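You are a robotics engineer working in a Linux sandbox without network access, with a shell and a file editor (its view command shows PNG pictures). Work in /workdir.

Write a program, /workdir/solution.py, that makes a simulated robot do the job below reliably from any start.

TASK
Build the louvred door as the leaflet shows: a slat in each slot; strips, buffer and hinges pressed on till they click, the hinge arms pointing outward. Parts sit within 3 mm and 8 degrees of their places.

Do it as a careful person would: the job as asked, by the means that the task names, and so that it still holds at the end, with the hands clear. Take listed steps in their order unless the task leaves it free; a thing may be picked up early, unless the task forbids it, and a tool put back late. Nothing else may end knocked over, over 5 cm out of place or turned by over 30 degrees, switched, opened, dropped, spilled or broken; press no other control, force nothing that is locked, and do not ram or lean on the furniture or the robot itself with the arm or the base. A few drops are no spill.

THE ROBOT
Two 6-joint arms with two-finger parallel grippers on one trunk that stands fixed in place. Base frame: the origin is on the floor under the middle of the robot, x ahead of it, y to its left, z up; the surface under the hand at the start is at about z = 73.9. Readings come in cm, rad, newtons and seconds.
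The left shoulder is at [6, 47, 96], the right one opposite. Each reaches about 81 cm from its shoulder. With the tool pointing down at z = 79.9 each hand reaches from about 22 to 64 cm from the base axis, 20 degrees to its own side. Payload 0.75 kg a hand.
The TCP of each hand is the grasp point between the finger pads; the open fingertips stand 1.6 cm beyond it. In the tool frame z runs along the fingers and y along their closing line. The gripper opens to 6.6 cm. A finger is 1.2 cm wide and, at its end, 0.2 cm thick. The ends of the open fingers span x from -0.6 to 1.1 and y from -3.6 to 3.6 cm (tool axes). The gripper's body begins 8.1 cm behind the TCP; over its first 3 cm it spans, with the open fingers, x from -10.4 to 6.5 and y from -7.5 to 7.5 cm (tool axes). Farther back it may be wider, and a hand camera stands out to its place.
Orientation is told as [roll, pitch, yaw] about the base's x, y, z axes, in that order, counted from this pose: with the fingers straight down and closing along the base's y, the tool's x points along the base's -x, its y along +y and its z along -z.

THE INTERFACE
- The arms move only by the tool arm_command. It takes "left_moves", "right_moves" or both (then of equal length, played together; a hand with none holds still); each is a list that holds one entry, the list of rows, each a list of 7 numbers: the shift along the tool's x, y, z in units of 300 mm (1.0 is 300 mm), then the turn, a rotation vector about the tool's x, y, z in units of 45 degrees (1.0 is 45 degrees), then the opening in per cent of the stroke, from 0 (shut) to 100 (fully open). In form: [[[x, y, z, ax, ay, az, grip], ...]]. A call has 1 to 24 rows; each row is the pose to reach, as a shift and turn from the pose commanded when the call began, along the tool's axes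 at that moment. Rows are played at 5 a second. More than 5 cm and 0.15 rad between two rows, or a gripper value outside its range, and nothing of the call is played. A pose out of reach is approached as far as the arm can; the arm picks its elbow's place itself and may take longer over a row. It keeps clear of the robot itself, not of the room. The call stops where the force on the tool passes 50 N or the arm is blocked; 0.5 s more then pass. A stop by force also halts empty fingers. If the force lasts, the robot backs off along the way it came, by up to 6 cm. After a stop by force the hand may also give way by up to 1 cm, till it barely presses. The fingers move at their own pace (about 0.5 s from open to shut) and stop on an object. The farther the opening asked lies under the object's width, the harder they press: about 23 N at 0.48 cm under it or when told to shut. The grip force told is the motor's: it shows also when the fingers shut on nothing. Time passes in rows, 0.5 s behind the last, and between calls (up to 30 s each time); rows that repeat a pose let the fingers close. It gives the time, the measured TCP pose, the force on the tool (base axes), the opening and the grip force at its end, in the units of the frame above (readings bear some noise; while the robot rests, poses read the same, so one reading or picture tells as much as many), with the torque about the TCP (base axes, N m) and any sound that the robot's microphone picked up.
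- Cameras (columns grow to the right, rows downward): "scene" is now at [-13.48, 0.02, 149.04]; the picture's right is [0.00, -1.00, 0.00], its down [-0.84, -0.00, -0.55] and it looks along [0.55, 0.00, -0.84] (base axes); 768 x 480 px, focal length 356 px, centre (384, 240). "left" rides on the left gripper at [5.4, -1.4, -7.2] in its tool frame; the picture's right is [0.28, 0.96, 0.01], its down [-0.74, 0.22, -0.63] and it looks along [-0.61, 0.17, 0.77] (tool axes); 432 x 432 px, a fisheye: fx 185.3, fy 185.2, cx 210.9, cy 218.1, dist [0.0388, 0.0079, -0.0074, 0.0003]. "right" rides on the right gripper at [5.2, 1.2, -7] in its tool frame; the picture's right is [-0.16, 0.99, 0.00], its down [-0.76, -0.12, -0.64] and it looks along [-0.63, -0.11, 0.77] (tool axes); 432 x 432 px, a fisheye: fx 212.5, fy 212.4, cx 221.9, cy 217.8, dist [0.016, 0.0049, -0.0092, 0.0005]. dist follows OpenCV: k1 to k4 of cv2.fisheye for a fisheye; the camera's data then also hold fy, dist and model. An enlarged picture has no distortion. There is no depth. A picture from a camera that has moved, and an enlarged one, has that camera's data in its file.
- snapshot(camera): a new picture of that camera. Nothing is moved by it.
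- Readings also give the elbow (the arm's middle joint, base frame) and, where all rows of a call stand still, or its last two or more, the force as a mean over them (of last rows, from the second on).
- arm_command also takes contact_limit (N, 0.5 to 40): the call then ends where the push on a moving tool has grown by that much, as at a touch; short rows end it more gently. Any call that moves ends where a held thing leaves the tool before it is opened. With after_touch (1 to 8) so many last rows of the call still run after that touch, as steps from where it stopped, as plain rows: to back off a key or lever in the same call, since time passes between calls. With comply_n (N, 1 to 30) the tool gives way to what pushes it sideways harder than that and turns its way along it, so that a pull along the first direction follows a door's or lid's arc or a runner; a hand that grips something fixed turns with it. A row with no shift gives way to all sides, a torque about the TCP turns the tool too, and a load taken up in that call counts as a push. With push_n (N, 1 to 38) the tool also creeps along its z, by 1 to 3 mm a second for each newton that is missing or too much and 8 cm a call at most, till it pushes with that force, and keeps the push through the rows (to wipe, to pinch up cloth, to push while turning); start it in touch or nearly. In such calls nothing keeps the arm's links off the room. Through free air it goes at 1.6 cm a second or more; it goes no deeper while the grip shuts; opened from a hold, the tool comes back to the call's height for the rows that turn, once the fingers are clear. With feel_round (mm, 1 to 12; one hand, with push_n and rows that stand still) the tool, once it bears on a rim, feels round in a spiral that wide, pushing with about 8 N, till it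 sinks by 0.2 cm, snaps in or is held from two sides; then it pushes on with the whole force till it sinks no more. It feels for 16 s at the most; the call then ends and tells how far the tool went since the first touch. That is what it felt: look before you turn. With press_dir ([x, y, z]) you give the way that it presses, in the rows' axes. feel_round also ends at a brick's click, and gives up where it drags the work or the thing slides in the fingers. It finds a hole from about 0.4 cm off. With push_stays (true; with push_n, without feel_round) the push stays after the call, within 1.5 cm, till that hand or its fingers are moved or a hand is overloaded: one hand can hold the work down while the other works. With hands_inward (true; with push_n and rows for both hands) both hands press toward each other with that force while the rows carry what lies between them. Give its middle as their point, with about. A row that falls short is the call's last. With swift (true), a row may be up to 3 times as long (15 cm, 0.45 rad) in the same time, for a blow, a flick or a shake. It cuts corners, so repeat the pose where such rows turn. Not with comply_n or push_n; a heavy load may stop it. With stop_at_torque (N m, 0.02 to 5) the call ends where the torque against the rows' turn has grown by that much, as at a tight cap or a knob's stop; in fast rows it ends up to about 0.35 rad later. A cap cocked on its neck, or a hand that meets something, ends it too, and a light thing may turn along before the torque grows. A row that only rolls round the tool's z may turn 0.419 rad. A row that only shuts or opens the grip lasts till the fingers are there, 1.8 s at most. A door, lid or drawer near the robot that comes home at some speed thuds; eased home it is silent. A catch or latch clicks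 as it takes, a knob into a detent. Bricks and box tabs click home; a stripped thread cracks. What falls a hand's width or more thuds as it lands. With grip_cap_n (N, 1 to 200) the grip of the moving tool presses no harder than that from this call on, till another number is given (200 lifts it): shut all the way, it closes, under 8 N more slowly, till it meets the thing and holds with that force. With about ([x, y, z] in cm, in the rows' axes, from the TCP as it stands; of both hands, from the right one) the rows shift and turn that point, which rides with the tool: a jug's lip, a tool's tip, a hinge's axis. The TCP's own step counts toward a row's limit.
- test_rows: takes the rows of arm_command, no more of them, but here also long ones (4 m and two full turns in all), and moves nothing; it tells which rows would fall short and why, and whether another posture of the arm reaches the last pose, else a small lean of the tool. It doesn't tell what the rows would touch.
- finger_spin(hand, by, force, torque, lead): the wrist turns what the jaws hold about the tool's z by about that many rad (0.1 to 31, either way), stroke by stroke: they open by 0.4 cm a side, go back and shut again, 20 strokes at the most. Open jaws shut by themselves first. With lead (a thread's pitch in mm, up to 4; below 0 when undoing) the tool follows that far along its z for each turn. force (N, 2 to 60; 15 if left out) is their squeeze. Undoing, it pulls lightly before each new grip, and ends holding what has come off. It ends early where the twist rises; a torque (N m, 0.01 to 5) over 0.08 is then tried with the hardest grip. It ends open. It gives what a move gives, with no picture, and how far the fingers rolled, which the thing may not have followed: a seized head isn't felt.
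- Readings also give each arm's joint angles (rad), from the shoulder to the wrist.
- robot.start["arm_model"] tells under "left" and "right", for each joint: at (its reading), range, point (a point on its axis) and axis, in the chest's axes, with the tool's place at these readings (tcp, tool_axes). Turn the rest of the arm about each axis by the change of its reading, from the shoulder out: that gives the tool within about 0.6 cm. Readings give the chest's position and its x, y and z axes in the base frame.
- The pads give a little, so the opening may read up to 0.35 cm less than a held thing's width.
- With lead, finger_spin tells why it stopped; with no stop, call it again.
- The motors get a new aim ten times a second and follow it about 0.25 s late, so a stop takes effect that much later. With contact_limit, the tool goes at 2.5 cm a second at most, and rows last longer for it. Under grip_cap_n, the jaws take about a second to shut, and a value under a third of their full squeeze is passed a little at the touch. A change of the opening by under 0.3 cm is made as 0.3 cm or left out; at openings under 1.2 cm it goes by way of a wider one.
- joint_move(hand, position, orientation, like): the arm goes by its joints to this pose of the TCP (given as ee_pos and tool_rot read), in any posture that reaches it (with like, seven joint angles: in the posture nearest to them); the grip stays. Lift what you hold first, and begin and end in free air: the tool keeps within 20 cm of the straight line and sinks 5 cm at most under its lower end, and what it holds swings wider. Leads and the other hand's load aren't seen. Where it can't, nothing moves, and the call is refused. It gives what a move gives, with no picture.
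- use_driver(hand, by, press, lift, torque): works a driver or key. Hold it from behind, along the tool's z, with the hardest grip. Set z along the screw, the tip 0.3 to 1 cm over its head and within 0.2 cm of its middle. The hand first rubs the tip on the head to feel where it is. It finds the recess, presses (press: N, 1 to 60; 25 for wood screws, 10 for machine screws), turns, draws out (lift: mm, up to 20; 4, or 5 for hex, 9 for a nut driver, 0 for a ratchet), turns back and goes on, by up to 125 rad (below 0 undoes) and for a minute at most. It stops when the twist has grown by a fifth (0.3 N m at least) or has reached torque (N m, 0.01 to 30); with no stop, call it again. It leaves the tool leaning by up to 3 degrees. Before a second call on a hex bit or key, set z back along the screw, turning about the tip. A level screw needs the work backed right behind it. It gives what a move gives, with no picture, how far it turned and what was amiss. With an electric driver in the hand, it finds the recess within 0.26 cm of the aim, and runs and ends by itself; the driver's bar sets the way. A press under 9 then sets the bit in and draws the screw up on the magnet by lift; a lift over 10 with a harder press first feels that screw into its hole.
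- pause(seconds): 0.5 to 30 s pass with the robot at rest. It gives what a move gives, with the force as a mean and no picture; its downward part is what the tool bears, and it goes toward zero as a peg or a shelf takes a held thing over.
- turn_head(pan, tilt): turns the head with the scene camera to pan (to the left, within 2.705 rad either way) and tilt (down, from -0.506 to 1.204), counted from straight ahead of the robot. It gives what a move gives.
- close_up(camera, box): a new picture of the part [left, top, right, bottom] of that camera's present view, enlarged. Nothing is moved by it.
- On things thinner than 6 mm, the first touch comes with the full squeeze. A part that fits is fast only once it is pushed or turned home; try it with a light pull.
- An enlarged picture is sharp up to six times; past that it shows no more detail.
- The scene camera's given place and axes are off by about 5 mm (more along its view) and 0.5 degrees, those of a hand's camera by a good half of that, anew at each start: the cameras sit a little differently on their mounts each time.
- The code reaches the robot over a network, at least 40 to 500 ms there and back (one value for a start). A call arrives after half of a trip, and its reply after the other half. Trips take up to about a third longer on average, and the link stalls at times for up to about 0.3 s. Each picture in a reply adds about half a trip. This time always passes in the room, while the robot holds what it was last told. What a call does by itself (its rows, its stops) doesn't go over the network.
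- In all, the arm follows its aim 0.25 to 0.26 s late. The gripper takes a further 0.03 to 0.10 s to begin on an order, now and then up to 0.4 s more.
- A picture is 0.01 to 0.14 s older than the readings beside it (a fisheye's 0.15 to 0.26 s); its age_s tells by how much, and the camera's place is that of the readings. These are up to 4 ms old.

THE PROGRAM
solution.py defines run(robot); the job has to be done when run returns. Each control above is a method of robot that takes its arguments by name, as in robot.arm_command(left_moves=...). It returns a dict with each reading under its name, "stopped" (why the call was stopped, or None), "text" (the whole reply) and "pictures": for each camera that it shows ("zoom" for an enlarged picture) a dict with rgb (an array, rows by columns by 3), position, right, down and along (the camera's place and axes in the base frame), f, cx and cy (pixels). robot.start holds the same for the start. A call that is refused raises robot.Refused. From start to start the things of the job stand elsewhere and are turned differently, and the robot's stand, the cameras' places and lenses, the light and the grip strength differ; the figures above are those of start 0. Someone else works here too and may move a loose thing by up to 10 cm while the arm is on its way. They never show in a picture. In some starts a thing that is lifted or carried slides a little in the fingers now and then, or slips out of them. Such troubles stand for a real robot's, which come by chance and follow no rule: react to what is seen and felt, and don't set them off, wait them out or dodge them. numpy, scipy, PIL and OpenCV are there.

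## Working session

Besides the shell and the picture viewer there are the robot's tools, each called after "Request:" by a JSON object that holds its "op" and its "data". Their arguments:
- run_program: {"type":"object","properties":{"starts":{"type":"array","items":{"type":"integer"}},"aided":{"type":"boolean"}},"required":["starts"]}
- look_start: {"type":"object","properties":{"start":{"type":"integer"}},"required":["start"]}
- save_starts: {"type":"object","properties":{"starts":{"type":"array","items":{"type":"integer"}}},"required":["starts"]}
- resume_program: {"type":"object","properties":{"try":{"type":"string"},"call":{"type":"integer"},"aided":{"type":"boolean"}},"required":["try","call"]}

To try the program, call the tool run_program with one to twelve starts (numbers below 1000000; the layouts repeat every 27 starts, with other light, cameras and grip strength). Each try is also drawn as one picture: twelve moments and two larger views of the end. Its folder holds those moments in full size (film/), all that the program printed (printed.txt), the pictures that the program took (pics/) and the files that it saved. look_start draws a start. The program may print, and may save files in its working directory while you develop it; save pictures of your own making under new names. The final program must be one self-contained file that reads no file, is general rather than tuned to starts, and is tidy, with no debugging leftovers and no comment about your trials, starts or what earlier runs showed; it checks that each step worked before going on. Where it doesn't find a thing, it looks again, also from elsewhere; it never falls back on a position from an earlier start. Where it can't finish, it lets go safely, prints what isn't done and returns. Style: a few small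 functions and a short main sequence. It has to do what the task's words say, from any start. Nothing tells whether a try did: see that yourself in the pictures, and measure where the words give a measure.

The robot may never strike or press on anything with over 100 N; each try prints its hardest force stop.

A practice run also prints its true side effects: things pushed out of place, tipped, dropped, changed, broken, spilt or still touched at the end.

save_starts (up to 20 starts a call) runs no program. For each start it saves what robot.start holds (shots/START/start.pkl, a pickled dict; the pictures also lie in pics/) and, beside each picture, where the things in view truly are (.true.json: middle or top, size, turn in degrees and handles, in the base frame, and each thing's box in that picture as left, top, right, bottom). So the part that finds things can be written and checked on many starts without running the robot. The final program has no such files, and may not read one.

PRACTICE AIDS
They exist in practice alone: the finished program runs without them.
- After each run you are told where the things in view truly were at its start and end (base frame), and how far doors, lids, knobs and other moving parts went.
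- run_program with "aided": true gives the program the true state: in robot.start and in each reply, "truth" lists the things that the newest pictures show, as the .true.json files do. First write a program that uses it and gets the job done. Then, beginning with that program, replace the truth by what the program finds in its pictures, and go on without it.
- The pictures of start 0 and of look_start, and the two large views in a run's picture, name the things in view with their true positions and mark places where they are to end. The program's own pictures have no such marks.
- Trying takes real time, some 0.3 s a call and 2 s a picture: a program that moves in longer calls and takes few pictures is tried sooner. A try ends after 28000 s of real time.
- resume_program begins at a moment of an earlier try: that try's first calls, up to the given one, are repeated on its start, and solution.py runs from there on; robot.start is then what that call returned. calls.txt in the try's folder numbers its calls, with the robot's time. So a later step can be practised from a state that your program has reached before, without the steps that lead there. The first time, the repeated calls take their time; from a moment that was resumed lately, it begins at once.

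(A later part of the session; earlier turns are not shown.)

```bash
cd /workdir && cat src/a_geom.py src/b_vision.py src/c_shapes.py
```

```text
"""Builds the louvred door: slats, cover strips, hinges, buffer, in the leaflet's order.

Lengths are in cm, poses are 4x4 matrices in the base frame. Things are found by fitting
edge models to the pictures, and every grasp and insertion is aimed by such a fit.
"""
import functools
import itertools

import cv2
import numpy as np
from scipy import ndimage
from scipy.linalg import block_diag
from scipy.spatial import ConvexHull
from scipy.spatial.transform import Rotation

X, Y, Z = np.eye(3)
DEG = np.pi / 180
RANDOM = np.random.default_rng(0)


class Failed(Exception):
    """A step did not work."""


# ---------------------------------------------------------------- poses

def unit(v):
    return v / (np.linalg.norm(v, axis=-1, keepdims=True) + 1e-12)


def size(v):
    return np.linalg.norm(v, axis=-1)


def pose(p=(0, 0, 0), R=np.eye(3)):
    T = np.eye(4)
    T[:3, :3], T[:3, 3] = R, p
    return T


def shift(x=0, y=0, z=0):
    return pose((x, y, z))


def turn(vector):
    return pose(R=cv2.Rodrigues(np.asarray(vector, float))[0])


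def scaling(k):
    return np.diag([k, k, k, 1.0])


def inv(T):
    return np.linalg.inv(T)


def apply(T, points):
    return points @ T[..., :3, :3].mT + (T[:3, 3] if T.ndim == 2 else T[..., None, :3, 3])


def twist(T):
    """Shift and rotation vector of a pose."""
    return np.r_[T[:3, 3], Rotation.from_matrix(T[:3, :3]).as_rotvec()]


def untwist(v):
    return pose(v[:3]) @ turn(v[3:])


# ---------------------------------------------------------------- edge models

NO_EDGES = (None, None, None)


class Shape:
    """Sample points on the edges of a thing, and the convex solids that it fills.

    A sample holds its place, the edge's direction, the normals of the two faces that meet
    there, the radius that the edge is rounded by, and whether it shows inside the outline too.
    """

    def __init__(self, step=0.3):
        self.step, self.samples, self.solids, self.skin = step, np.zeros((0, 14)), [], np.zeros((0, 3))

    def line(self, a, b, n1, n2, radius=0.0, crease=True):
        a, b = np.asarray(a, float), np.asarray(b, float)
        count = max(1, round(np.linalg.norm(b - a) / self.step))
        places = a + np.outer((np.arange(count) + 0.5) / count, b - a)
        rest = np.tile(np.r_[unit(b - a), n1, n2, radius, crease], (count, 1))
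        self.samples = np.r_[self.samples, np.c_[places, rest]]

    def outline(self, points, normal=Z):
        """Lines drawn on a face."""
            self.line(a, b, normal, normal)

    def solid(self, foot, top, radius=0.0):
        """The convex solid between two rings; its skin is a sparse set of points along its edges."""
        self.solids.append(np.unique(ConvexHull(np.r_[foot, top]).equations.round(3), axis=0) - [0, 0, 0, radius])
        middle = (foot + top).mean(0) / 2
        foot, top = (r + radius * np.sign(r - middle) for r in (foot[::len(foot) // 8 + 1], top[::len(top) // 8 + 1]))
        for a, b in zip(np.r_[foot, foot, top], np.r_[np.roll(foot, 1, 0), top, np.roll(top, 1, 0)]):
            count = int(np.linalg.norm(b - a) / (5 * self.step)) + 1
            self.skin = np.r_[self.skin, np.linspace(a, b, count, endpoint=False)]
        self.skin = np.unique(self.skin, axis=0)

    def prism(self, foot, top, radius=0.0, creases=NO_EDGES):
        """A solid with its edges; creases: for foot, sides and top (None: no edges)."""
        both = np.r_[foot, top]
        self.solid(foot, top, radius)
        up = unit(np.cross(top[1] - top[0], top[2] - top[1]))
        up = up * np.sign(up @ (top[0] - foot[0]))
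        sides = unit(np.cross(np.roll(foot, -1, 0) - foot, top - foot))
        sides *= np.sign(np.sum(sides * (foot - both.mean(0)), 1))[:, None]
        for i in range(len(foot)):
            edges = ((foot[i - 1], foot[i], -up), (foot[i], top[i], sides[i]), (top[i - 1], top[i], up))
            for (a, b, normal), crease in zip(edges, creases):
                if crease is not None:
                    self.line(a, b, normal, sides[i - 1], radius, crease)

    def box(self, xs, ys, zs, radius=0.0, creases=NO_EDGES):
        xs, ys, zs = ((lo + radius, hi - radius) for lo, hi in (xs, ys, zs))
        self.prism(rectangle(xs, ys, zs[0]), rectangle(xs, ys, zs[1]), radius, creases)
        return self

    def scaled(self, k, edges=True):
        s = Shape()
        s.samples = self.samples[:None if edges else 0] * np.r_[k, k, k, np.ones(9), k, 1]
        s.solids = [planes * [1, 1, 1, k] for planes in self.solids]
        s.skin = self.skin * k
        return s


def rectangle(xs, ys, z):
    return np.array([(xs[0], ys[0], z), (xs[1], ys[0], z), (xs[1], ys[1], z), (xs[0], ys[1], z)], float)


def ring(x, y, z, radius, count=20, closed=False):
    a = np.arange(count + closed) * 2 * np.pi / count
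    return np.c_[np.cos(a), np.sin(a), 0 * a] * radius / np.cos(np.pi / count) + [x, y, z]


def hidden(points, scene):
    """Which points (camera frame) lie behind one of the scene's (shape, pose in the camera frame)."""
    out = np.zeros(len(points), bool)
    end = 1 - 0.25 / np.linalg.norm(points, axis=1)
    for shape, T in scene:
        back = inv(T)
        rays = points @ back[:3, :3].T
        for planes in shape.solids:
            rate = rays @ planes[:, :3].T + 1e-9
            at = -(planes @ back[:, 3] + 0.03) / rate
            enter = np.where(rate < 0, at, 0).max(1).clip(0)
            out |= enter < np.minimum(np.where(rate > 0, at, 1).min(1), end)
    return out


def gap(a, b, T):
    """The room between shapes a and b, where b lies at T (or at each of many T) in a's frame."""
    def room(solids, points):
        flat = np.c_[points.reshape(-1, 3), np.ones(points.size // 3)].T.astype(np.float32, order="C")
        least = np.min([(planes.astype(np.float32) @ flat).max(0) for planes in solids], 0)
        return least.reshape(points.shape[:-1]).min(-1)

    return np.minimum(room(a.solids, apply(T, b.skin)), room(b.solids, apply(inv(T), a.skin)))


# ---------------------------------------------------------------- pictures

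class View:
    """A picture with its camera model and its edges."""

    def __init__(self, picture):
        self.rgb = picture["rgb"]
        self.told = pose(picture["position"], Rotation.from_matrix(
            np.c_[picture["right"], picture["down"], picture["along"]]).as_matrix())
        self.eye = self.told
        self.f = np.array([picture["f"], picture.get("fy", picture["f"])])
        self.centre = np.array([picture["cx"], picture["cy"]]) - 0.5
        self.dist = picture.get("dist")
        self.size = np.array(self.rgb.shape[1::-1])
        self.tone = cv2.GaussianBlur(np.log(self.rgb.astype(np.float32) + 40), (0, 0), 0.8)
        self._distances = None

    def project(self, P):
        if self.dist is None:
            return P[..., :2] / P[..., 2:].clip(1e-3) * self.f + self.centre
        r = np.linalg.norm(P[..., :2], axis=-1, keepdims=True) + 1e-9
        a = np.arctan2(r, P[..., 2:]).clip(0, 1.4)
        return P[..., :2] / r * a * np.polyval(np.r_[self.dist[::-1], 1], a * a) * self.f + self.centre

    def shows(self, uv, margin=6):
        inside = np.all((uv > margin) & (uv < self.size - 1 - margin), axis=-1)
        if self.dist is None:
            return inside
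        return inside & (np.linalg.norm(uv - self.centre, axis=-1) < self.size[0] / 2 - margin)

    def read(self, image, uv):
        uv = uv.astype(np.float32)
        return cv2.remap(image, uv[..., 0], uv[..., 1], cv2.INTER_LINEAR, borderMode=cv2.BORDER_REPLICATE)

    def edge_distance(self, uv, normals):
        """Pixels from each place to the nearest edge that runs about the same way."""
        if self._distances is None:
            gx, gy = (cv2.Sobel(self.tone, cv2.CV_32F, *d) * 125 for d in ((1, 0), (0, 1)))
            edges = cv2.Canny(gx.astype(np.int16), gy.astype(np.int16), 14, 28, L2gradient=True) > 0
            way = np.arctan2(2 * (gx * gy).sum(2), (gx * gx - gy * gy).sum(2))
            self._distances = np.array([cv2.distanceTransform(
                (~(edges & (np.cos(way - k * np.pi / 4) > 0.72))).astype(np.uint8), cv2.DIST_L2, 3) for k in range(8)])
        way = np.round(np.arctan2(normals[..., 1], normals[..., 0]) * 8 / np.pi).astype(int) % 8
        ij = np.round(uv).astype(int).clip(0, self.size - 1)
        return self._distances[way, ij[..., 1], ij[..., 0]].clip(0, 100)

    def edge_offset(self, uv, normals, reach):
        """Pixels along each normal to the likeliest edge, and how clear that edge is (0 to 1)."""
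        steps = np.arange(-np.ceil(reach) - 2, np.ceil(reach) + 3)
        lines = uv[:, None] + steps[:, None] * normals[:, None]
        along = normals[:, None, ::-1] * [1, -1]
        tones = sum(self.read(self.tone, lines + k * along) for k in (-1.5, 0, 1.5)) / 3
        g = np.sqrt(np.mean((tones[:, 2:] - tones[:, :-2]) ** 2, 2)) / 2
        a, b, c = g[:, :-2], g[:, 1:-1], g[:, 2:]
        offsets = steps[2:-2] + (c - a) / (2 * (2 * b - a - c).clip(1e-6))
        clear = ((b > a) & (b >= c)) * ((b - 0.006) / (b + 0.015)).clip(0)
        best = np.arange(len(uv)), np.argmax(clear * np.exp(-(steps[2:-2] / reach) ** 2), 1)
        return offsets[best].clip(-99, 99), clear[best]

    def edges(self, shape, T, scene=()):
        """Places and directions (shape's frame) of the edges seen when it lies at T in the camera frame."""
        P, along, n1, n2, radius, crease = np.split(shape.samples, [3, 6, 9, 12, 13], 1)
        eye = unit(inv(T)[:3, 3] - P)
        f1, f2 = np.sum(n1 * eye, 1), np.sum(n2 * eye, 1)
        rim = f1 * f2 < 0
        out = unit(np.cross(along, eye))
        out *= np.sign(np.sum(out * (n1 + n2), 1))[:, None]
        P = P + radius * np.where(rim[:, None], out, unit(n1 + n2))
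        seen = rim | ((np.minimum(f1, f2) > 0) & (np.maximum(f1, f2) > 0.15) & (crease[:, 0] > 0))
        seen &= self.shows(self.project(apply(T, P))) & (np.abs(np.sum(along * eye, 1)) < 0.96)
        seen[seen] = ~hidden(apply(T, P[seen]), scene or [(shape, T)])
        return P[seen], along[seen]

    def place(self, T, P, along):
        """Pixels and pixel normals of edge samples."""
        uv = self.project(apply(T, P))
        return uv, unit(self.project(apply(T, P + 0.01 * along)) - uv)[:, ::-1] * [1, -1]


class Fit:
    """Fits numbers x to pictures; they are expected at zero, within sigma or with that covariance.

    scenes(x) gives for each view a list of (shape, pose in the camera frame).
    """

    def __init__(self, views, scenes, sigma):
        self.views, self.scenes = views, scenes
        self.root = np.diag(sigma) if np.ndim(sigma) == 1 else np.linalg.cholesky(sigma)
        self.z = np.zeros(len(sigma))

    @property
    def x(self):
        return self.root @ self.z

    def linearise(self):
        """For each shape seen: its key, the view, pixels, normals, and how the pixels move per sigma."""
        nudged = [self.scenes(self.x + 1e-3 * step) for step in self.root.T]
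        for i, (view, scene) in enumerate(zip(self.views, self.scenes(self.x))):
            for j, (shape, T) in enumerate(scene):
                P, along = view.edges(shape, T, scene) if len(shape.samples) else ([], [])
                if len(P):
                    uv, normals = view.place(T, P, along)
                    moved = view.project(np.array([apply(other[i][j][1], P) for other in nudged]))
                    yield (i, j), view, uv, normals, (moved - uv) * 1e3

    def search(self, rounds=7, count=1200):
        """A coarse random search that narrows down on the best match."""
        terms = [(view, uv[::k], normals[::k], slope[:, ::k])
                 for _, view, uv, normals, slope in self.linearise() for k in [len(uv) // 120 + 1]]
        if not terms:
            return self
        slopes = np.concatenate([term[3] for term in terms], 1).reshape(len(self.z), -1)
        ways, gains, _ = np.linalg.svd(slopes, full_matrices=False)
        ways = ways[:, gains > min(8, gains[0] / 2)]
        tries = 1.2 * RANDOM.standard_normal((count, ways.shape[1])) @ ways.T
        for tolerance in np.geomspace(5, 1.5, rounds):
            score = -0.5 * np.sum((tries + self.z) ** 2, 1)
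            for view, uv, normals, slope in terms:
                d = view.edge_distance(uv + np.tensordot(tries, slope, 1), normals)
                score += np.sum(1 / (1 + (d / tolerance) ** 2), 1)
            elite = tries[np.argsort(-score)[:count // 20]]
            a, b, c = elite[RANDOM.integers(len(elite), size=(3, count))]
            tries = np.r_[elite, a + (b - c) * RANDOM.uniform(0.1, 0.6, (count, 1))]
        self.z = self.z + elite[0]
        return self

    def refine(self, reaches=(5, 3, 2, 1.5)):
        """Least squares on the nearest edges; then seen and found count the samples by (view, shape)."""
        for reach in reaches:
            terms = [(key, np.einsum("knd,nd->nk", slope, normals), *view.edge_offset(uv, normals, reach))
                     for key, view, uv, normals, slope in self.linearise()]
            step = np.zeros(len(self.z))
            for tolerance in reach * np.array([1, 0.7, 0.5, 0.35, 0.35]):
                H, g = np.eye(len(step)), -self.z
                for _, J, offset, clear in terms:
                    w = clear / (1 + ((offset - J @ step) / tolerance) ** 2) / (0.5 + tolerance) ** 2
                    H, g = H + (J.T * w) @ J, g + (J.T * w) @ offset
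                step = np.linalg.solve(H, g)
            self.z = self.z + step
        self.spread = self.root @ inv(H) @ self.root.T
        self.seen = {key: len(J) for key, J, _, _ in terms}
        self.found = {key: np.sum((clear > 0.15) * np.exp(-((offset - J @ step) / 1.2) ** 2))
                      for key, J, offset, clear in terms}
        self.score = sum(self.found.values()) - self.z @ self.z
        return self

    def match(self, index, view=None):
        """The share of a shape's visible edges that the pictures bear out."""
        keys = [key for key in self.seen if key[1] == index and view in (None, key[0])]
        return sum(self.found[key] for key in keys) / (sum(self.seen[key] for key in keys) + 3)



# ---------------------------------------------------------------- the kit, at its nominal size

FRAME_HEIGHT = 3.4
SLOT_LEAN = 35 * DEG
SLOT_PITCH = 3.0
TIP = np.array([0.32, 0, 1.62])
PINCH = np.array([0.32, 0, 1.25])


def frame_shape():
    """Origin in the middle of the top face; the slots lean toward +x, the hinges go on at +y."""
    s = Shape(0.5)
    s.box((-16.5, 16.5), (-12.3, 12.3), (-FRAME_HEIGHT, 0), creases=(False, False, True))
    s.solids = []
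    slots = SLOT_PITCH * np.arange(8)
    for k in (-1, 1):
        s.box((-16.5, 16.5), sorted((7 * k, 12.3 * k)), (-FRAME_HEIGHT, 0))
        s.box(sorted((13.5 * k, 16.5 * k)), (-7, 7), (-FRAME_HEIGHT, 0))
        mouths = [(x + dx, k * y, 0) for x in slots for dx, y in ((-9.97, 7), (-9.97, 8), (-8.86, 8), (-8.86, 7))]
        s.outline([(-13.5, 0, 0), (-13.5, 7 * k, 0), *mouths, (13.5, 7 * k, 0), (13.5, 0, 0)])
        s.outline([(-13.5, 7 * k, -FRAME_HEIGHT), (13.5, 7 * k, -FRAME_HEIGHT)], -k * Y)
        s.outline([(13.5 * k, -7, -FRAME_HEIGHT), (13.5 * k, 7, -FRAME_HEIGHT)], -k * X)
        s.outline(ring(10.5 * k, 10.3, 0, 1.35, closed=True))
        for y in (-7.8, 7.8):
            s.prism(ring(14.3 * k, y, 0, 0.29, 10), ring(14.3 * k, y, 0.8, 0.29, 10), creases=(None, False, None))
    s.outline(ring(0, -10.3, 0, 0.55, 12, closed=True))
    return s


def slat_shape():
    """Origin in the middle; its length runs along y, its width along z."""
    s = Shape(0.3)
    s.box((-0.3, 0.3), (-7.9, 7.9), (-1.6, 1.6), 0.2, creases=(False,) * 3)
    return s


def strip_shape():
    """Origin in the middle of the underside; its length runs along y."""
    s = Shape(0.4)
    s.box((-0.8, 0.8), (-15.3, 15.3), (0, 0.5), creases=(False, False, True))
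    s.box((-0.72, 0.72), (-12.8, 12.8), (0.35, 1.55), 0.15, creases=(None, False, True))
    for y in (-14.3, 14.3):
        s.outline(ring(0, y, 0.5, 0.35, 14, closed=True))
    return s


HINGE_DOTS = np.array([(0, 1.89, 2.88, 0.345), (0, 3.7, 2.88, 0.345), (-1.8, 0, 0.12, 0.3), (1.8, 0, 0.12, 0.3)])


def hinge_shape():
    """Origin under the plate, on the cup's axis; the arm points along +y."""
    s = Shape(0.25)
    s.prism(ring(0, 0, -1.12, 1.28), ring(0, 0, 0, 1.28), creases=(False, False, None))
    s.box((-2.4, 2.4), (-1.18, 1.18), (0, 0.12), creases=(False, None, False))
    s.box((-0.56, 0.56), (-0.62, 0.36), (0.12, 1.57), creases=(None, False, None))
    s.box((-0.78, 0.78), (-0.75, 4.64), (1.57, 2.88), 0.1, creases=(True, True, True))
    for dot in HINGE_DOTS:
        s.outline(ring(*dot, 14, closed=True))
    return s


def buffer_shape():
    """Origin under the body, where the peg begins; the black tip points along +z."""
    s = Shape(0.15)
    s.prism(ring(0, 0, -0.95, 0.35, 14), ring(0, 0, 0, 0.35, 14), 0.15, (False, False, None))
    s.prism(ring(0, 0, 0.05, 0.75, 24), ring(0, 0, 1.15, 0.75, 24), 0.05, (True, False, True))
    s.prism(ring(0, 0, 1.2, 0.25, 14), ring(0, 0, 1.56, 0.25, 14), 0.25, (None, False, False))
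    s.outline(ring(0, 0, 1.21, 0.5, 14, closed=True))
    return s


@functools.cache
def gripper_shape(width, edges=None):
    """The gripper in the tool frame; with edges=False, the outline of the fingers' ends is sampled."""
    s = Shape()
    for k in (-1, 1):
        tip, waist, bulge, root = (rectangle(xs, k * (width / 2 + np.array(ys)), z) for xs, ys, z in (
            ((-0.17, 0.8), (0.02, 0.195), 1.63), ((-1.63, 1.63), (0.42, 2.02), -2.5),
            ((-2.6, 3.0), (0.6, 3.0), -4.0), ((-2.8, 3.0), (0.8, 3.0), -7.6)))
        s.step = 0.15
        s.prism(waist, tip, creases=(None, edges, edges))
        s.step = 0.5
        s.solid(waist, bulge)
        s.solid(bulge, root)
    s.box((-2.2, 2.2), (-7.5, 7.5), (-10.2, -7.7)).box((-3.8, 2.0), (-2.6, 2.6), (-22, -10.2))
    s.box((4.2, 6.6), (-2.4, 2.4), (-11, -7.8))
    s.solid(rectangle((-10.5, -6.0), (-2.3, 2.3), -10.2), rectangle((-11.8, -3.8), (-2.3, 2.3), -14))
    s.skin = np.r_[s.skin, rectangle((4.2, 6.4), (-2.4, 2.4), -6.0)]
    return s


FRAME, SLAT, STRIP, HINGE, BUFFER = frame_shape(), slat_shape(), strip_shape(), hinge_shape(), buffer_shape()
LINK = Shape(1).box((-2.5, 2.5), (-3, 3), (-2, 31))
```

```bash
cd /workdir && cat src/d_arm.py src/e_cell.py
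```

```text
# ---------------------------------------------------------------- the arms

UPPER_ARM, FOREARM, HAND, ELBOW_BEND, STROKE = 30.594, 30.0, 19.97, 0.1965, 6.6
AXES = (Z, Y, Y, Z, Y, Z)
JOINT_RANGE = np.array([(-3.0, -1.8, 0.4, -3.03, 0.15, -3.03), (3.0, 1.22, 3.0, 3.03, 2.2, 3.03)])
JOINT_OFFSET = np.array([0.018, 0.008, 0.01, 0.045, 0.028, 0.028])
DEAD_BAND = np.array([0.003, 0.012, 0.006, 0.003, 0.003, 0.003])
SAG = np.array([0, 0.02, 0.006, 0, 0, 0])
HAND_PLAY = np.repeat([0.08, 0.004], 3)


class Arm:
    """One arm. Its joint angles q are the true ones: the readings plus the offsets found for them."""

    def __init__(self, robot, name):
        self.robot, self.name, self.side = robot, name, 1 if name == "left" else -1
        self.shoulder = np.add(robot.start["chest position"], robot.start["arm_model"][name]["point"][1])
        self.offset, self.way, self.trim, self.opening = np.zeros(6), np.zeros(6), np.eye(4), STROKE
        self.note(robot.start)
        self.command = self.read
        self.mount = inv(self.hand) @ View(robot.start["pictures"][name]).told

    def note(self, reply):
        self.reply, self.width = reply, reply[self.name + "_width"]
        self.read = np.delete(reply[self.name + "_joint angles"], 2) * [-self.side, 1, 1, -self.side, 1, -self.side]

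    @property
    def q(self):
        return self.read + self.offset

    @property
    def hand(self):
        return self.fk(self.q) @ self.trim

    def links(self, q):
        """The poses at the six joints and at the TCP."""
        T, poses = pose(self.shoulder), []
        for axis, angle, length in zip(AXES, q + [0, ELBOW_BEND, -ELBOW_BEND, 0, 0, 0],
                                       (0, UPPER_ARM, FOREARM, 0, 0, HAND)):
            poses.append(T @ turn(axis * angle))
            T = poses[-1] @ shift(z=length)
        return np.array(poses + [T])

    def fk(self, q):
        return self.links(q)[-1]

    def ik(self, T):
        """Joint angles for one hand pose or many; out of reach, the elbow comes out stretched."""
        T = T @ inv(self.trim)
        wrist = T[..., :3, 3] - HAND * T[..., :3, 2] - self.shoulder
        elbow = np.arccos(np.clip((size(wrist) ** 2 - UPPER_ARM ** 2 - FOREARM ** 2) / (2 * UPPER_ARM * FOREARM), -1, 1))
        pan = np.arctan2(wrist[..., 1], wrist[..., 0])
        lift = np.arccos(unit(wrist)[..., 2]) - np.arctan2(np.sin(elbow), UPPER_ARM / FOREARM + np.cos(elbow))
        forearm = Rotation.from_euler("ZY", np.c_[pan.ravel(), (lift + elbow).ravel()]).as_matrix()
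        M = forearm.reshape(*pan.shape, 3, 3).mT @ T[..., :3, :3]
        return np.stack([pan, lift - ELBOW_BEND, elbow + ELBOW_BEND, np.arctan2(M[..., 1, 2], M[..., 0, 2]),
                         np.arccos(M[..., 2, 2].clip(-1, 1)), np.arctan2(M[..., 2, 1], -M[..., 2, 0])], -1)

    def margin(self, T):
        """How far the joints stay from their limits at these hand poses."""
        read = self.ik(T) - self.offset
        return np.minimum(read - JOINT_RANGE[0], JOINT_RANGE[1] - read).min(-1)

    def send(self, commands, pace=1.0, **options):
        """Plays joint commands as rows; returns what was heard."""
        poses, heard = [self.fk(self.command)], ""
        for a, b in zip([self.command] + commands, commands):
            for count in itertools.count(1):
                steps = [self.fk(q) for q in np.linspace(a, b, count + 1)]
                strides = np.array([twist(inv(u) @ v) for u, v in zip(steps, steps[1:])])
                if size(strides[:, :3]).max() < 4.8 * pace and size(strides[:, 3:]).max() < 0.14 * pace:
                    break
            poses += steps[1:]
        self.command = commands[-1]
        for first in range(0, len(poses) - 1, 20):
            rows = [[*(twist(inv(poses[first]) @ T) / np.repeat([30, 45 * DEG], 3)).tolist(), 100 * self.opening / STROKE]
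                    for T in poses[first + 1:first + 21]]
            self.note(self.robot.arm_command(**{self.name + "_moves": [rows]}, **options))
            trace(self)
            if self.reply["stopped"]:
                self.command = self.read - SAG
                raise Failed(f"the {self.name} arm stopped: {self.reply['stopped']}")
        return heard

    def play(self, path, pace=1.0, free=True):
        """Goes through joint angles, leading each joint by its dead band. A free move ends without contact."""
        commands = []
        for a, b in zip([self.q, *path], path):
            way = np.where(np.abs(b - a) > 0.002, np.sign(b - a), self.way)
            if np.any(way != self.way):
                commands.append(([self.command] + commands)[-1] + (way - self.way) * DEAD_BAND)
            commands.append(b - self.offset - SAG + way * DEAD_BAND)
            self.way = way
        self.send(commands + commands[-1:], pace)
        if free:
            self.command = self.read - SAG + self.way * DEAD_BAND

    def slide(self, goal, pace=0.25, free=True):
        """Moves the hand along a straight line."""
        step = twist(inv(self.hand) @ goal)
        shares = np.linspace(0, 1, int(size(step[:3]) / 2) + 2)[1:]
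        self.play(list(self.ik(np.array([self.hand @ untwist(step * k) for k in shares]))), pace, free)

    def grip(self, opening):
        self.opening = float(np.clip(opening, 0, STROKE))
        self.send([self.command] * 3)

    def view(self):
        self.note(self.robot.pause(seconds=0.5))
        return View(self.robot.snapshot(camera=self.name)["pictures"][self.name])


# ---------------------------------------------------------------- what is where

TABLE_HEIGHT = 73.9
SCENE_CAMERA_ERROR = np.array([0.5, 0.5, 0.9, 0.009, 0.009, 0.009])
FRAME_PLAY = np.array([0.2, 0.2, 0.05, 0.002, 0.002, 0.01])
TOOL_DOWN = turn(Y * np.pi)


class Thing:
    """A shape somewhere: its place is in the base frame, or in the tool frame of the arm that holds it."""

    def __init__(self, shape, place, kind=None):
        self.shape, self.bulk, self.place, self.kind, self.holder = shape, shape.scaled(1, False), place, kind, None

    @property
    def pose(self):
        return self.holder.hand @ self.place if self.holder else self.place

    def nudged(self, step):
        """Its place after a step about its origin (base axes), or about the pinch point (tool axes) if held."""
        pivot = PINCH if self.holder else self.place[:3, 3]
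        return pose(pivot) @ step @ pose(-pivot) @ self.place

    def pass_to(self, holder):
        self.place, self.holder = inv(holder.hand) @ self.pose if holder else self.pose, holder


class Cell:
    """The robot and all that it knows of the bench."""

    def __init__(self, robot):
        self.robot, self.arms = robot, [Arm(robot, "left"), Arm(robot, "right")]
        self.scale, self.table, self.camera_fix = 1.0, TABLE_HEIGHT, np.eye(4)
        self.overview, self.frame, self.parts, self.fixtures = None, None, [], []
        trunk = Shape(1).box((-40, 18), (-65, 65), (79, 84.5))
        for arm in self.arms:
            trunk.box((-12, 15), arm.shoulder[1] + np.array([-9, 9]), (84, 99))
        self.fixtures.append(Thing(trunk, pose()))

    def other(self, arm):
        return self.arms[arm is self.arms[0]]

    def things(self):
        return [self.frame] * bool(self.frame) + self.parts + self.fixtures

    def bodies(self, arm):
        links = arm.links(arm.q)
        return [(gripper_shape(round(arm.width, 1)), arm.hand), (LINK, links[1]), (LINK, links[2])]

    def zoom(self, points):
        """An enlarged scene picture that holds these points."""
        uv = self.overview.project(apply(inv(self.overview.eye), points))
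        half = np.array([1.6, 1]) * np.clip((np.ptp(uv, axis=0) / [1.6, 1]).max() / 2 + 4, 40, 240)
        middle = np.clip((uv.min(0) + uv.max(0)) / 2, half, self.overview.size - half)
        box = [round(v) for v in np.r_[middle - half, middle + half]]
        view = View(self.robot.close_up(camera="scene", box=box)["pictures"]["zoom"])
        view.eye = self.camera_fix @ view.told
        return view

    def fit(self, loose, views):
        """A fit of the loose things (each with its sigma) and of the hands to views (each with its arm or None)."""
        def scenes(x):
            steps = [untwist(v) for v in x.reshape(-1, 6)]
            hands = {arm: T @ step for (arm, T), step in zip(wrists.items(), steps[len(loose):])}
            world = [(thing.shape, hands.get(thing.holder, np.eye(4)) @ thing.nudged(step))
                     for thing, step in zip(loose, steps)]
            world += [(gripper_shape(round(arm.width, 1)), hands[arm]) for arm in self.arms] + still
            backs = [inv(hands[arm] @ arm.mount if arm else view.eye) for view, arm in views]
            return [[(shape, back @ T) for shape, T in world] for back in backs]

        wrists = {arm: arm.fk(arm.q) for arm in self.arms}
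        still = [(thing.bulk, thing.pose) for thing in self.things() if thing not in loose]
        still += [body for arm in self.arms for body in self.bodies(arm)[1:]]
        return Fit([view for view, _ in views], scenes, np.concatenate([*loose.values(), HAND_PLAY, HAND_PLAY]))

    def accept(self, loose, fit):
        steps = [untwist(v) for v in fit.x.reshape(-1, 6)]
        for thing, step in zip(loose, steps):
            thing.place = thing.nudged(step)
        for arm, step in zip(self.arms, steps[len(loose):]):
            arm.trim = step

    def room(self, arm, shape, poses, but=()):
        """The room that a shape moved by this arm has at each of these poses."""
        others = [(thing.bulk, thing.pose) for thing in self.things() if thing.holder is not arm and thing not in but]
        points = apply(poses, shape.skin)
        least = points[..., 2].min(1) - self.table
        for other, T in others + self.bodies(self.other(arm)):
            corners = apply(T, other.skin)
            near = np.maximum(points.min(1) - corners.max(0), corners.min(0) - points.max(1)).max(1) < least.clip(0, 8)
            if near.any():
                least[near] = np.minimum(least[near], gap(other, shape, inv(T) @ poses[near]))
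        return least

    def hand_room(self, arm, hands, but=()):
        """The same for the gripper as it is, with what it holds."""
        moved = [(gripper_shape(round(arm.width, 1)), pose())]
        moved += [(part.bulk, part.place) for part in self.parts if part.holder is arm]
        return np.min([self.room(arm, shape, hands @ T, but) for shape, T in moved], 0)


def travel(cell, arm, goal):
    """Takes the hand to a pose on a way through free air, by detours where it needs them."""
    def raised(q, by):
        return np.clip(q + np.array([0, -1, 0.3, 0, 0.5, 0]) * by, *(JOINT_RANGE + arm.offset + [[0.03], [-0.03]]))

    def lack(path):
        legs = [np.linspace(a, b, int(np.abs(b - a).max() / 0.07) + 2) for a, b in zip([start] + path, path)]
        hands = np.array([arm.fk(q) for q in np.concatenate(legs)])
        room = cell.hand_room(arm, hands)
        wanted = [room[i] - 0.3 + 0.2 * size(hands[:, :3, 3] - hands[i, :3, 3]) for i in (0, -1)]
        return max(0, np.max(np.min(wanted, 0).clip(None, 4) - room))

    start, end = arm.q, arm.ik(goal)
    ways = [[end]] + [[raised(start, a), raised(end, b), end] for a, b in ((0, 0.15), (0.15, 0), (0.15, 0.15), (0.3, 0.3))]
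    for _ in range(30):
        middle = raised((start + end) / 2 + RANDOM.normal(0, 0.3, 6), 0.3)
        ways.append([raised(start, RANDOM.uniform(0, 0.2)), middle, raised(end, RANDOM.uniform(0, 0.2)), end])
    tried = []
    for path in ways:
        tried.append(lack(path))
        if tried[-1] == 0:
            break
    if min(tried) > 1.5:
        raise Failed(f"the {arm.name} arm has no free way")
    arm.play(ways[np.argmin(tried)])


def park(cell, arm):
    goal = shift(24, 54 * arm.side, 110) @ TOOL_DOWN
    if size(arm.ik(goal) - arm.q) > 0.2:
        travel(cell, arm, goal)


def vantages(cell, arm, point, distance):
    """Hand poses in free air from which the hand's camera sees a point."""
    hands = []
    for _ in range(300):
        R = turn([*RANDOM.normal(0, 0.35, 2), 0]) @ turn(Z * RANDOM.uniform(-np.pi, np.pi)) @ TOOL_DOWN
        ray = unit(np.array([RANDOM.uniform(-0.45, 0), RANDOM.uniform(-0.3, 0.3), 1]))
        hands.append(pose(point) @ R @ pose(-arm.mount[:3, 3] - ray * distance * RANDOM.uniform(1, 1.5)))
    hands = np.array(hands)
    hands = hands[arm.margin(hands) > 0.12]
    return hands[cell.hand_room(arm, hands) > 5]


def find_mount(arm):
    """Finds how the hand's camera sits, from the outline of the open fingers."""
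    def mount(x):
        return pose(x[:3]) @ arm.mount @ turn(x[3:])

    fingers = gripper_shape(STROKE, False)
    fit = Fit([arm.view()], lambda x: [[(fingers, inv(mount(x)))]], np.repeat([0.3, 0.005], 3)).search().refine()
    if fit.match(0) > 0.5:
        arm.mount = mount(fit.x)
    return fit.match(0) > 0.5


def calibrate(cell):
    """Finds the joints' offsets, the scene camera's true place and the kit's size from views of the frame."""
    def frame_at(x):
        return pose(x[18:21]) @ first @ turn(Z * x[21]) @ scaling(cell.scale + x[22])

    def camera_fix(x):
        return cell.overview.told @ untwist(x[12:18]) @ inv(cell.overview.told)

    def learn(view, arm):
        def scenes(step):
            x = mean + step[:23]
            if not arm:
                return [[(FRAME, inv(camera_fix(x) @ view.told) @ frame_at(x))]]
            hand = arm.fk(arm.read + x[6 * cell.arms.index(arm):][:6]) @ untwist(step[23:])
            return [[(FRAME, inv(hand @ arm.mount) @ frame_at(x)), (gripper_shape(STROKE), inv(arm.mount))]]

        fit = Fit([view], scenes, block_diag(spread, np.diag(HAND_PLAY ** 2))).search().refine()
        log("learn", arm and arm.name, fit.match(0), fit.seen)
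        return (mean + fit.x[:23], fit.spread[:23, :23]) if fit.match(0) > 0.55 else (mean, spread)

    first, mean = cell.frame.place, np.zeros(23)
    spread = np.diag(np.r_[JOINT_OFFSET, JOINT_OFFSET, SCENE_CAMERA_ERROR, 1, 1, 1, 0.015, 0.015] ** 2)
    mean, spread = learn(cell.zoom(apply(first, cell.frame.shape.skin)), None)
    for arm in cell.arms:
        hands, visited, mounted = vantages(cell, arm, first[:3, 3] + 6 * arm.side * Y, 20), [], False
        for _ in range(min(6, len(hands))):
            apart = np.min([size(arm.ik(hands) - q) for q in visited] + [np.full(len(hands), 1.3)], 0)
            travel(cell, arm, hands[np.argmax(apart - 0.2 * size(arm.ik(hands) - arm.q))])
            visited.append(arm.q)
            mounted = mounted or find_mount(arm)
            mean, spread = learn(arm.view(), arm)
        park(cell, arm)
    cell.arms[0].offset, cell.arms[1].offset = mean[:6], mean[6:12]
    cell.camera_fix, place = camera_fix(mean), frame_at(mean)
    cell.overview.eye = cell.camera_fix @ cell.overview.told
    cell.scale += mean[22]
    cell.frame = Thing(FRAME.scaled(cell.scale), place @ scaling(1 / cell.scale))
    cell.table = place[2, 3] - FRAME_HEIGHT * cell.scale
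    log("calibrated", mean, np.sqrt(np.diag(spread)), cell.scale, cell.table, twist(cell.frame.place))
```

```bash
cd /workdir && cat src/f_plan.py src/h_skills.py exp_slats.py
```

```text
# ---------------------------------------------------------------- grasps and their choice

HAND_OVER_COST = 3.0
SPARE = 1.4


class Kind:
    """A kind of part. Its grasps are tool poses in the part's frame, by [symmetry, grasp]."""

    def __init__(self, name, shape, scale, symmetries, holds):
        self.name, self.shape, self.symmetries = name, shape.scaled(scale), np.array(symmetries)
        found = []
        for (point, R, width, cost), flip in itertools.product(holds, (90, -90)[:1 + (len(symmetries) == 1)]):
            grasp = pose(np.multiply(point, scale)) @ R @ turn(Z * flip * DEG) @ TOOL_DOWN @ pose(-PINCH)
            if gap(self.shape, gripper_shape(round(width * scale + 1, 1)), grasp) > 0.3:
                found.append((grasp, round(width * scale, 1), cost))
        grasps, self.widths, self.costs = map(np.array, zip(*found))
        self.grasps = self.symmetries[:, None] @ grasps

    def for_grasps(self, function):
        """function(grasps, their width) for all grasps."""
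        values = np.zeros(self.grasps.shape[:2])
        for width in np.unique(self.widths):
            values[:, self.widths == width] = function(self.grasps[:, self.widths == width], width)
        return values

    def swap_costs(self, held, held_width):
        """What it costs to take the part by each grasp from a hand that holds it so."""
        giver = gripper_shape(round(held_width + 0.8, 1))
        room = self.for_grasps(lambda grasps, width: gap(giver, gripper_shape(width + 0.8), inv(held) @ grasps))
        return np.where(room > 0.3, HAND_OVER_COST + 1 / room.clip(0.3), np.inf)

    def swaps(self):
        return np.array([self.swap_costs(*held).min(0) for held in zip(self.grasps[0], self.widths)])


def kinds_of_kit(scale):
    def holds(across, width, points, pitches, cost=0.0):
        """Pinches across one of the part's axes, pitched about it; off the middle or leaning, they cost more."""
        R = {"x": pose(), "y": turn(Z * np.pi / 2), "z": turn(-Y * np.pi / 2)}[across]
        return [(p, R @ turn(X * a * DEG), width, cost + p[1] ** 2 / 20 + 0.8 * np.sin(a * DEG) ** 2)
                for p in points for a in pitches]

    leans, all_round = (-52, -45, -30, -15, 0, 15, 30, 45, 52), range(-165, 181, 15)
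    halves = [turn(axis * np.pi) for axis in (0 * Z, Z, X, Y)]
    slat = (holds("x", 0.6, [(0, y, 0.8) for y in (-5, -2.5, 0, 2.5, 5)], leans)
            + holds("z", 3.2, [(0.2, y, 0) for y in (-2.5, 0, 2.5)], leans[2:-2], 1.0))
    strip = holds("x", 1.5, [(0, y, 0.9) for y in (-11, -8, -5, -2.5, 0, 2.5, 5, 8, 11)], leans + (180,))
    hinge = (holds("x", 1.56, [(0, y, 2.2) for y in (0, 1.3, 2.6, 3.9)], all_round)
             + holds("x", 2.56, [(0, 0, -0.7)], (-150, 150, 180), 0.5)
             + holds("y", 2.56, [(0, 0, -0.6)], (-150, 150, 180), 0.5)
             + holds("y", 5.4, [(0, 1.95, 2.2)], leans, 1.5))
    buffer = (holds("x", 1.6, [(0, 0, 0.75)], all_round) + holds("x", 1.0, [(0, 0, -0.8)], all_round, 0.5)
              + holds("z", 2.9, [(0.1, 0, 0.35)], (0,), 1.5))
    return {"slat": Kind("slat", SLAT, scale, halves, slat),
            "strip": Kind("strip", STRIP, scale, halves[:2], strip),
            "hinge": Kind("hinge", HINGE, scale, halves[:1], hinge),
            "buffer": Kind("buffer", BUFFER, scale, [turn(Z * a * DEG) for a in all_round], buffer)}


def seats(scale):
    """The places of the parts in the frame, in the leaflet's order."""
    def at(x, y, z=0):
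        return pose(np.array([x, y, z]) * scale)

    return ([("slat", at(10.5 - SLOT_PITCH * k, 0, -1.5) @ turn(Y * SLOT_LEAN)) for k in range(8)]
            + [("strip", at(0, y) @ turn(Z * np.pi / 2)) for y in (-7.8, 7.8)]
            + [("hinge", at(x, 10.3)) for x in (-10.5, 10.5)] + [("buffer", at(0, -10.3))])


def backed(T, way):
    """Poses moved by a vector, or each by its own."""
    T = T.copy()
    T[..., :3, 3] += way
    return T


def reach_costs(cell, arm, hands, way, width, but):
    """What it costs to bring the hand to each pose from the side that way points to."""
    margin = np.minimum(arm.margin(hands), arm.margin(backed(hands, 4 * way)))
    room = np.zeros(margin.shape)
    if np.any(margin > 0.03):
        room[margin > 0.03] = cell.room(arm, gripper_shape(round(width, 1)), hands[margin > 0.03], but)
    return np.where(room > 0.05, 0.15 / margin.clip(0.03) + 0.3 / room.clip(0.05), np.inf)


def seat_costs(cell, arm, part, seat, grasps, width):
    goal = cell.frame.pose @ seat @ shift(z=1.0 if part.kind.name == "slat" else 0.3)
    return reach_costs(cell, arm, goal @ grasps, goal[:3, 2], width + 0.3, [part])


def pick_costs(cell, arm, part):
    def costs(grasps, width):
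        hands = part.pose @ grasps
        return reach_costs(cell, arm, hands, Z, min(width + SPARE, STROKE), [part]) + 6 * hands[..., 2, 1] ** 2

    return part.kind.for_grasps(costs)


def costs_to_go(cell, part, seat):
    """For each arm and grasp, what it costs from there to seat the part, hand-overs included."""
    kind = part.kind
    direct = {arm: kind.for_grasps(functools.partial(seat_costs, cell, arm, part, seat)).min(0) + 2 * kind.costs
              for arm in cell.arms}
    costs = direct
    for _ in range(3):
        costs = {arm: np.minimum(direct[arm], kind.costs + (kind.swaps + costs[cell.other(arm)]).min(1))
                 for arm in cell.arms}
    return costs


def cheapest(costs):
    """The index of the least cost."""
    if not np.isfinite(costs).any():
        raise Failed("no grasp reaches")
    return np.unravel_index(np.argmin(costs), np.shape(costs))


# ---------------------------------------------------------------- handling

LYING_PLAY = np.array([0.3, 0.3, 0.15, 0.015, 0.015, 0.03])
HELD_PLAY = np.array([0.25, 0.03, 0.25, 0.03, 0.06, 0.02])


def look(cell, loose, arms, tag=""):
    """Measures the loose things anew with these hands' cameras and the scene camera; tells how well the first fits."""
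    first = next(iter(loose))
    views = [(arm.view(), arm) for arm in arms] + [(cell.zoom(apply(first.pose, first.shape.skin)), None)]
    fit = max(cell.fit(loose, views).refine(), cell.fit(loose, views).search().refine(), key=lambda f: f.score)
    show(fit, tag)
    log("look", tag, {k: "%d/%d" % (fit.found[k], fit.seen[k]) for k in fit.seen}, *fit.x.reshape(-1, 6)[:len(loose)])
    cell.accept(loose, fit)
    return fit.match(0)


def approach(arm, goal, way, distances):
    """Nears a hand pose along one line, in steps that each make good the last one's error."""
    for distance in distances:
        arm.slide(backed(goal, way * distance))
        log("   err", distance, twist(inv(backed(goal, way * distance)) @ arm.hand))


def close_on(arm, part, grasp, width):
    arm.grip(0)
    log("closed", arm.width, width)
    if not width - 0.45 < arm.width < width + 0.5:
        raise Failed(f"the {part.kind.name} is not between the {arm.name} fingers")
    part.holder, part.place = arm, inv(grasp)


def pick(cell, part, to_go):
    side, symmetry, index = cheapest([pick_costs(cell, arm, part) + to_go[arm] for arm in cell.arms])
    arm, grasp, width = cell.arms[side], part.kind.grasps[symmetry, index], part.kind.widths[index]
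    log("pick", arm.name, gname(part.kind, index))
    park(cell, cell.other(arm))
    arm.grip(width + SPARE)
    travel(cell, arm, backed(part.pose @ grasp, 4 * Z))
    look(cell, {part: LYING_PLAY}, [arm], "pick")
    approach(arm, part.pose @ grasp, Z, (2, 0.4, 0))
    close_on(arm, part, grasp, width)
    arm.slide(backed(arm.hand, 5 * Z))
    look(cell, {part: HELD_PLAY}, [arm], "lifted")


def meeting_place(cell, part, grasp):
    """A pose of the part in free air at which both hands reach their grasps with ease."""
    giver, taker = part.holder, cell.other(part.holder)
    places = np.tile(np.eye(4), (3000, 1, 1))
    places[:, :3, :3] = Rotation.random(len(places), RANDOM).as_matrix()
    places[:, :3, 3] = RANDOM.uniform((30, -8, 90), (42, 8, 102), (len(places), 3))
    places = places @ inv(grasp)
    costs = np.zeros(len(places))
    for arm, hands in ((giver, places @ inv(part.place)), (taker, places @ grasp), (taker, places @ grasp @ shift(z=-6))):
        margin = arm.margin(hands)
        costs += np.where(margin > 0.1, 1 / margin.clip(0.1), np.inf) + 2 * arm.side * hands[:, 1, 2]
        costs += 0.3 * np.abs(arm.ik(hands)[:, 3:] - [0, 1.3, arm.q[5]]).sum(1)
    for i in np.argsort(costs)[:np.isfinite(costs).sum()]:
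        if min(cell.hand_room(giver, places[[i]] @ inv(part.place)), cell.room(giver, gripper_shape(3), places[[i]] @ grasp)) > 4:
            return places[i]
    raise Failed("there is no place for a hand-over")


def hand_over(cell, part, grasp, width):
    giver, taker = part.holder, cell.other(part.holder)
    park(cell, taker)
    travel(cell, giver, meeting_place(cell, part, grasp) @ inv(part.place))
    taker.grip(width + SPARE)
    travel(cell, taker, part.pose @ grasp @ shift(z=-5))
    look(cell, {part: HELD_PLAY / 2}, cell.arms, "meet")
    goal = part.pose @ grasp
    approach(taker, goal, -goal[:3, 2], (2, 0.4, 0))
    close_on(taker, part, grasp, width)
    giver.grip(giver.width + SPARE)
    giver.slide(giver.hand @ shift(z=-5))
    look(cell, {part: HELD_PLAY}, cell.arms, "taken")
    park(cell, giver)


def bring(cell, part, seat):
    """Picks the part up and passes it between the hands till one can seat it; returns the seat as it is turned then."""
    kind, to_go = part.kind, costs_to_go(cell, part, seat)
    if not part.holder:
        pick(cell, part, to_go)
    for _ in range(5):
        arm, held = part.holder, inv(part.place)
        like = cheapest(np.abs(kind.grasps - held).sum((2, 3)))[1]
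        direct = seat_costs(cell, arm, part, seat, kind.symmetries @ held, kind.widths[like]) + kind.costs[like]
        swaps = kind.swap_costs(held, kind.widths[like]) + to_go[cell.other(arm)]
        if direct.min() < swaps.min():
            return seat @ kind.symmetries[np.argmin(direct)]
        symmetry, index = cheapest(swaps)
        log("swap", gname(kind, index))
        hand_over(cell, part, kind.grasps[symmetry, index], kind.widths[index])
    raise Failed(f"no hand can seat the {kind.name}")


import sys; sys.path.insert(0,'/workdir')
from dev import *
def run(robot):
    t=time.time()
    cell=aided_start(robot)
    cell.kinds=kinds_of_kit(cell.scale); cell.parts=truth_parts(cell,cell.truth)
    d=cell.frame.pose[:3,3]-np.r_[truth_of(cell.truth,'door frame')[0]['centre'][:2],truth_of(cell.truth,'door frame')[0]['foot_top_z'][0]+3.4*cell.scale]
    for p in cell.parts+cell.fixtures[1:]: p.place=pose(d)@p.place
    arm=cell.arms[1]; arm.grip(0)
    tip=apply(cell.frame.pose,np.array([5,-10.3,0]))
    az=np.arctan2(*(tip-arm.shoulder)[1::-1])
    H=pose(tip)@turn(Z*(az+.7))@turn(-Y*.5)@TOOL_DOWN@pose(-TIP)
    travel(cell,arm,backed(H,4*Z)); approach(arm,H,Z,(2,.5)); arm.slide(backed(H,-1.8*Z),free=False)
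    c=arm.command.copy(); n=len(TRACE)
    for j in range(6):
        for k in (1,-1): arm.send([c+k*.015*np.eye(6)[j]]*3)
    pickle.dump((TRACE[n:],arm.links(arm.q)),open('stiff.pkl','wb'))
    arm.slide(backed(H,4*Z)); park(cell,arm)
    slats=[p for p in cell.parts if p.kind.name=='slat']
    for part,(name,seat) in zip(slats,seats(cell.scale)):
        turned=bring(cell,part,seat); arm=part.holder
        goal=lambda:cell.frame.pose@turned@inv(part.place)
        way=(cell.frame.pose@seat)[:3,2]
        travel(cell,arm,backed(goal(),way*6.5))
        approach(arm,goal(),way,(5,))
        look(cell,{part:HELD_PLAY/2,cell.frame:FRAME_PLAY},[arm],'hover')
        approach(arm,goal(),way,(4.4,3.9))
        rel=lambda:twist(inv(cell.frame.pose@seat)@part.pose@inv(turned)@seat)
        log('rel',rel(),force(arm))
        for d in (2.6,1.6):
            arm.slide(backed(goal(),way*d),free=False); log('rel',d,rel(),force(arm))
        arm.grip(arm.width+.8)
        arm.slide(arm.hand@shift(z=-4))
        part.holder,part.place=None,cell.frame.pose@seat
        true_in_frame(cell,'louvre slat')
    for arm in cell.arms: park(cell,arm)
    true_in_frame(cell,'louvre slat')
    save_cell(cell,'cell.pkl'); log(time.time()-t,time.process_time())
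```

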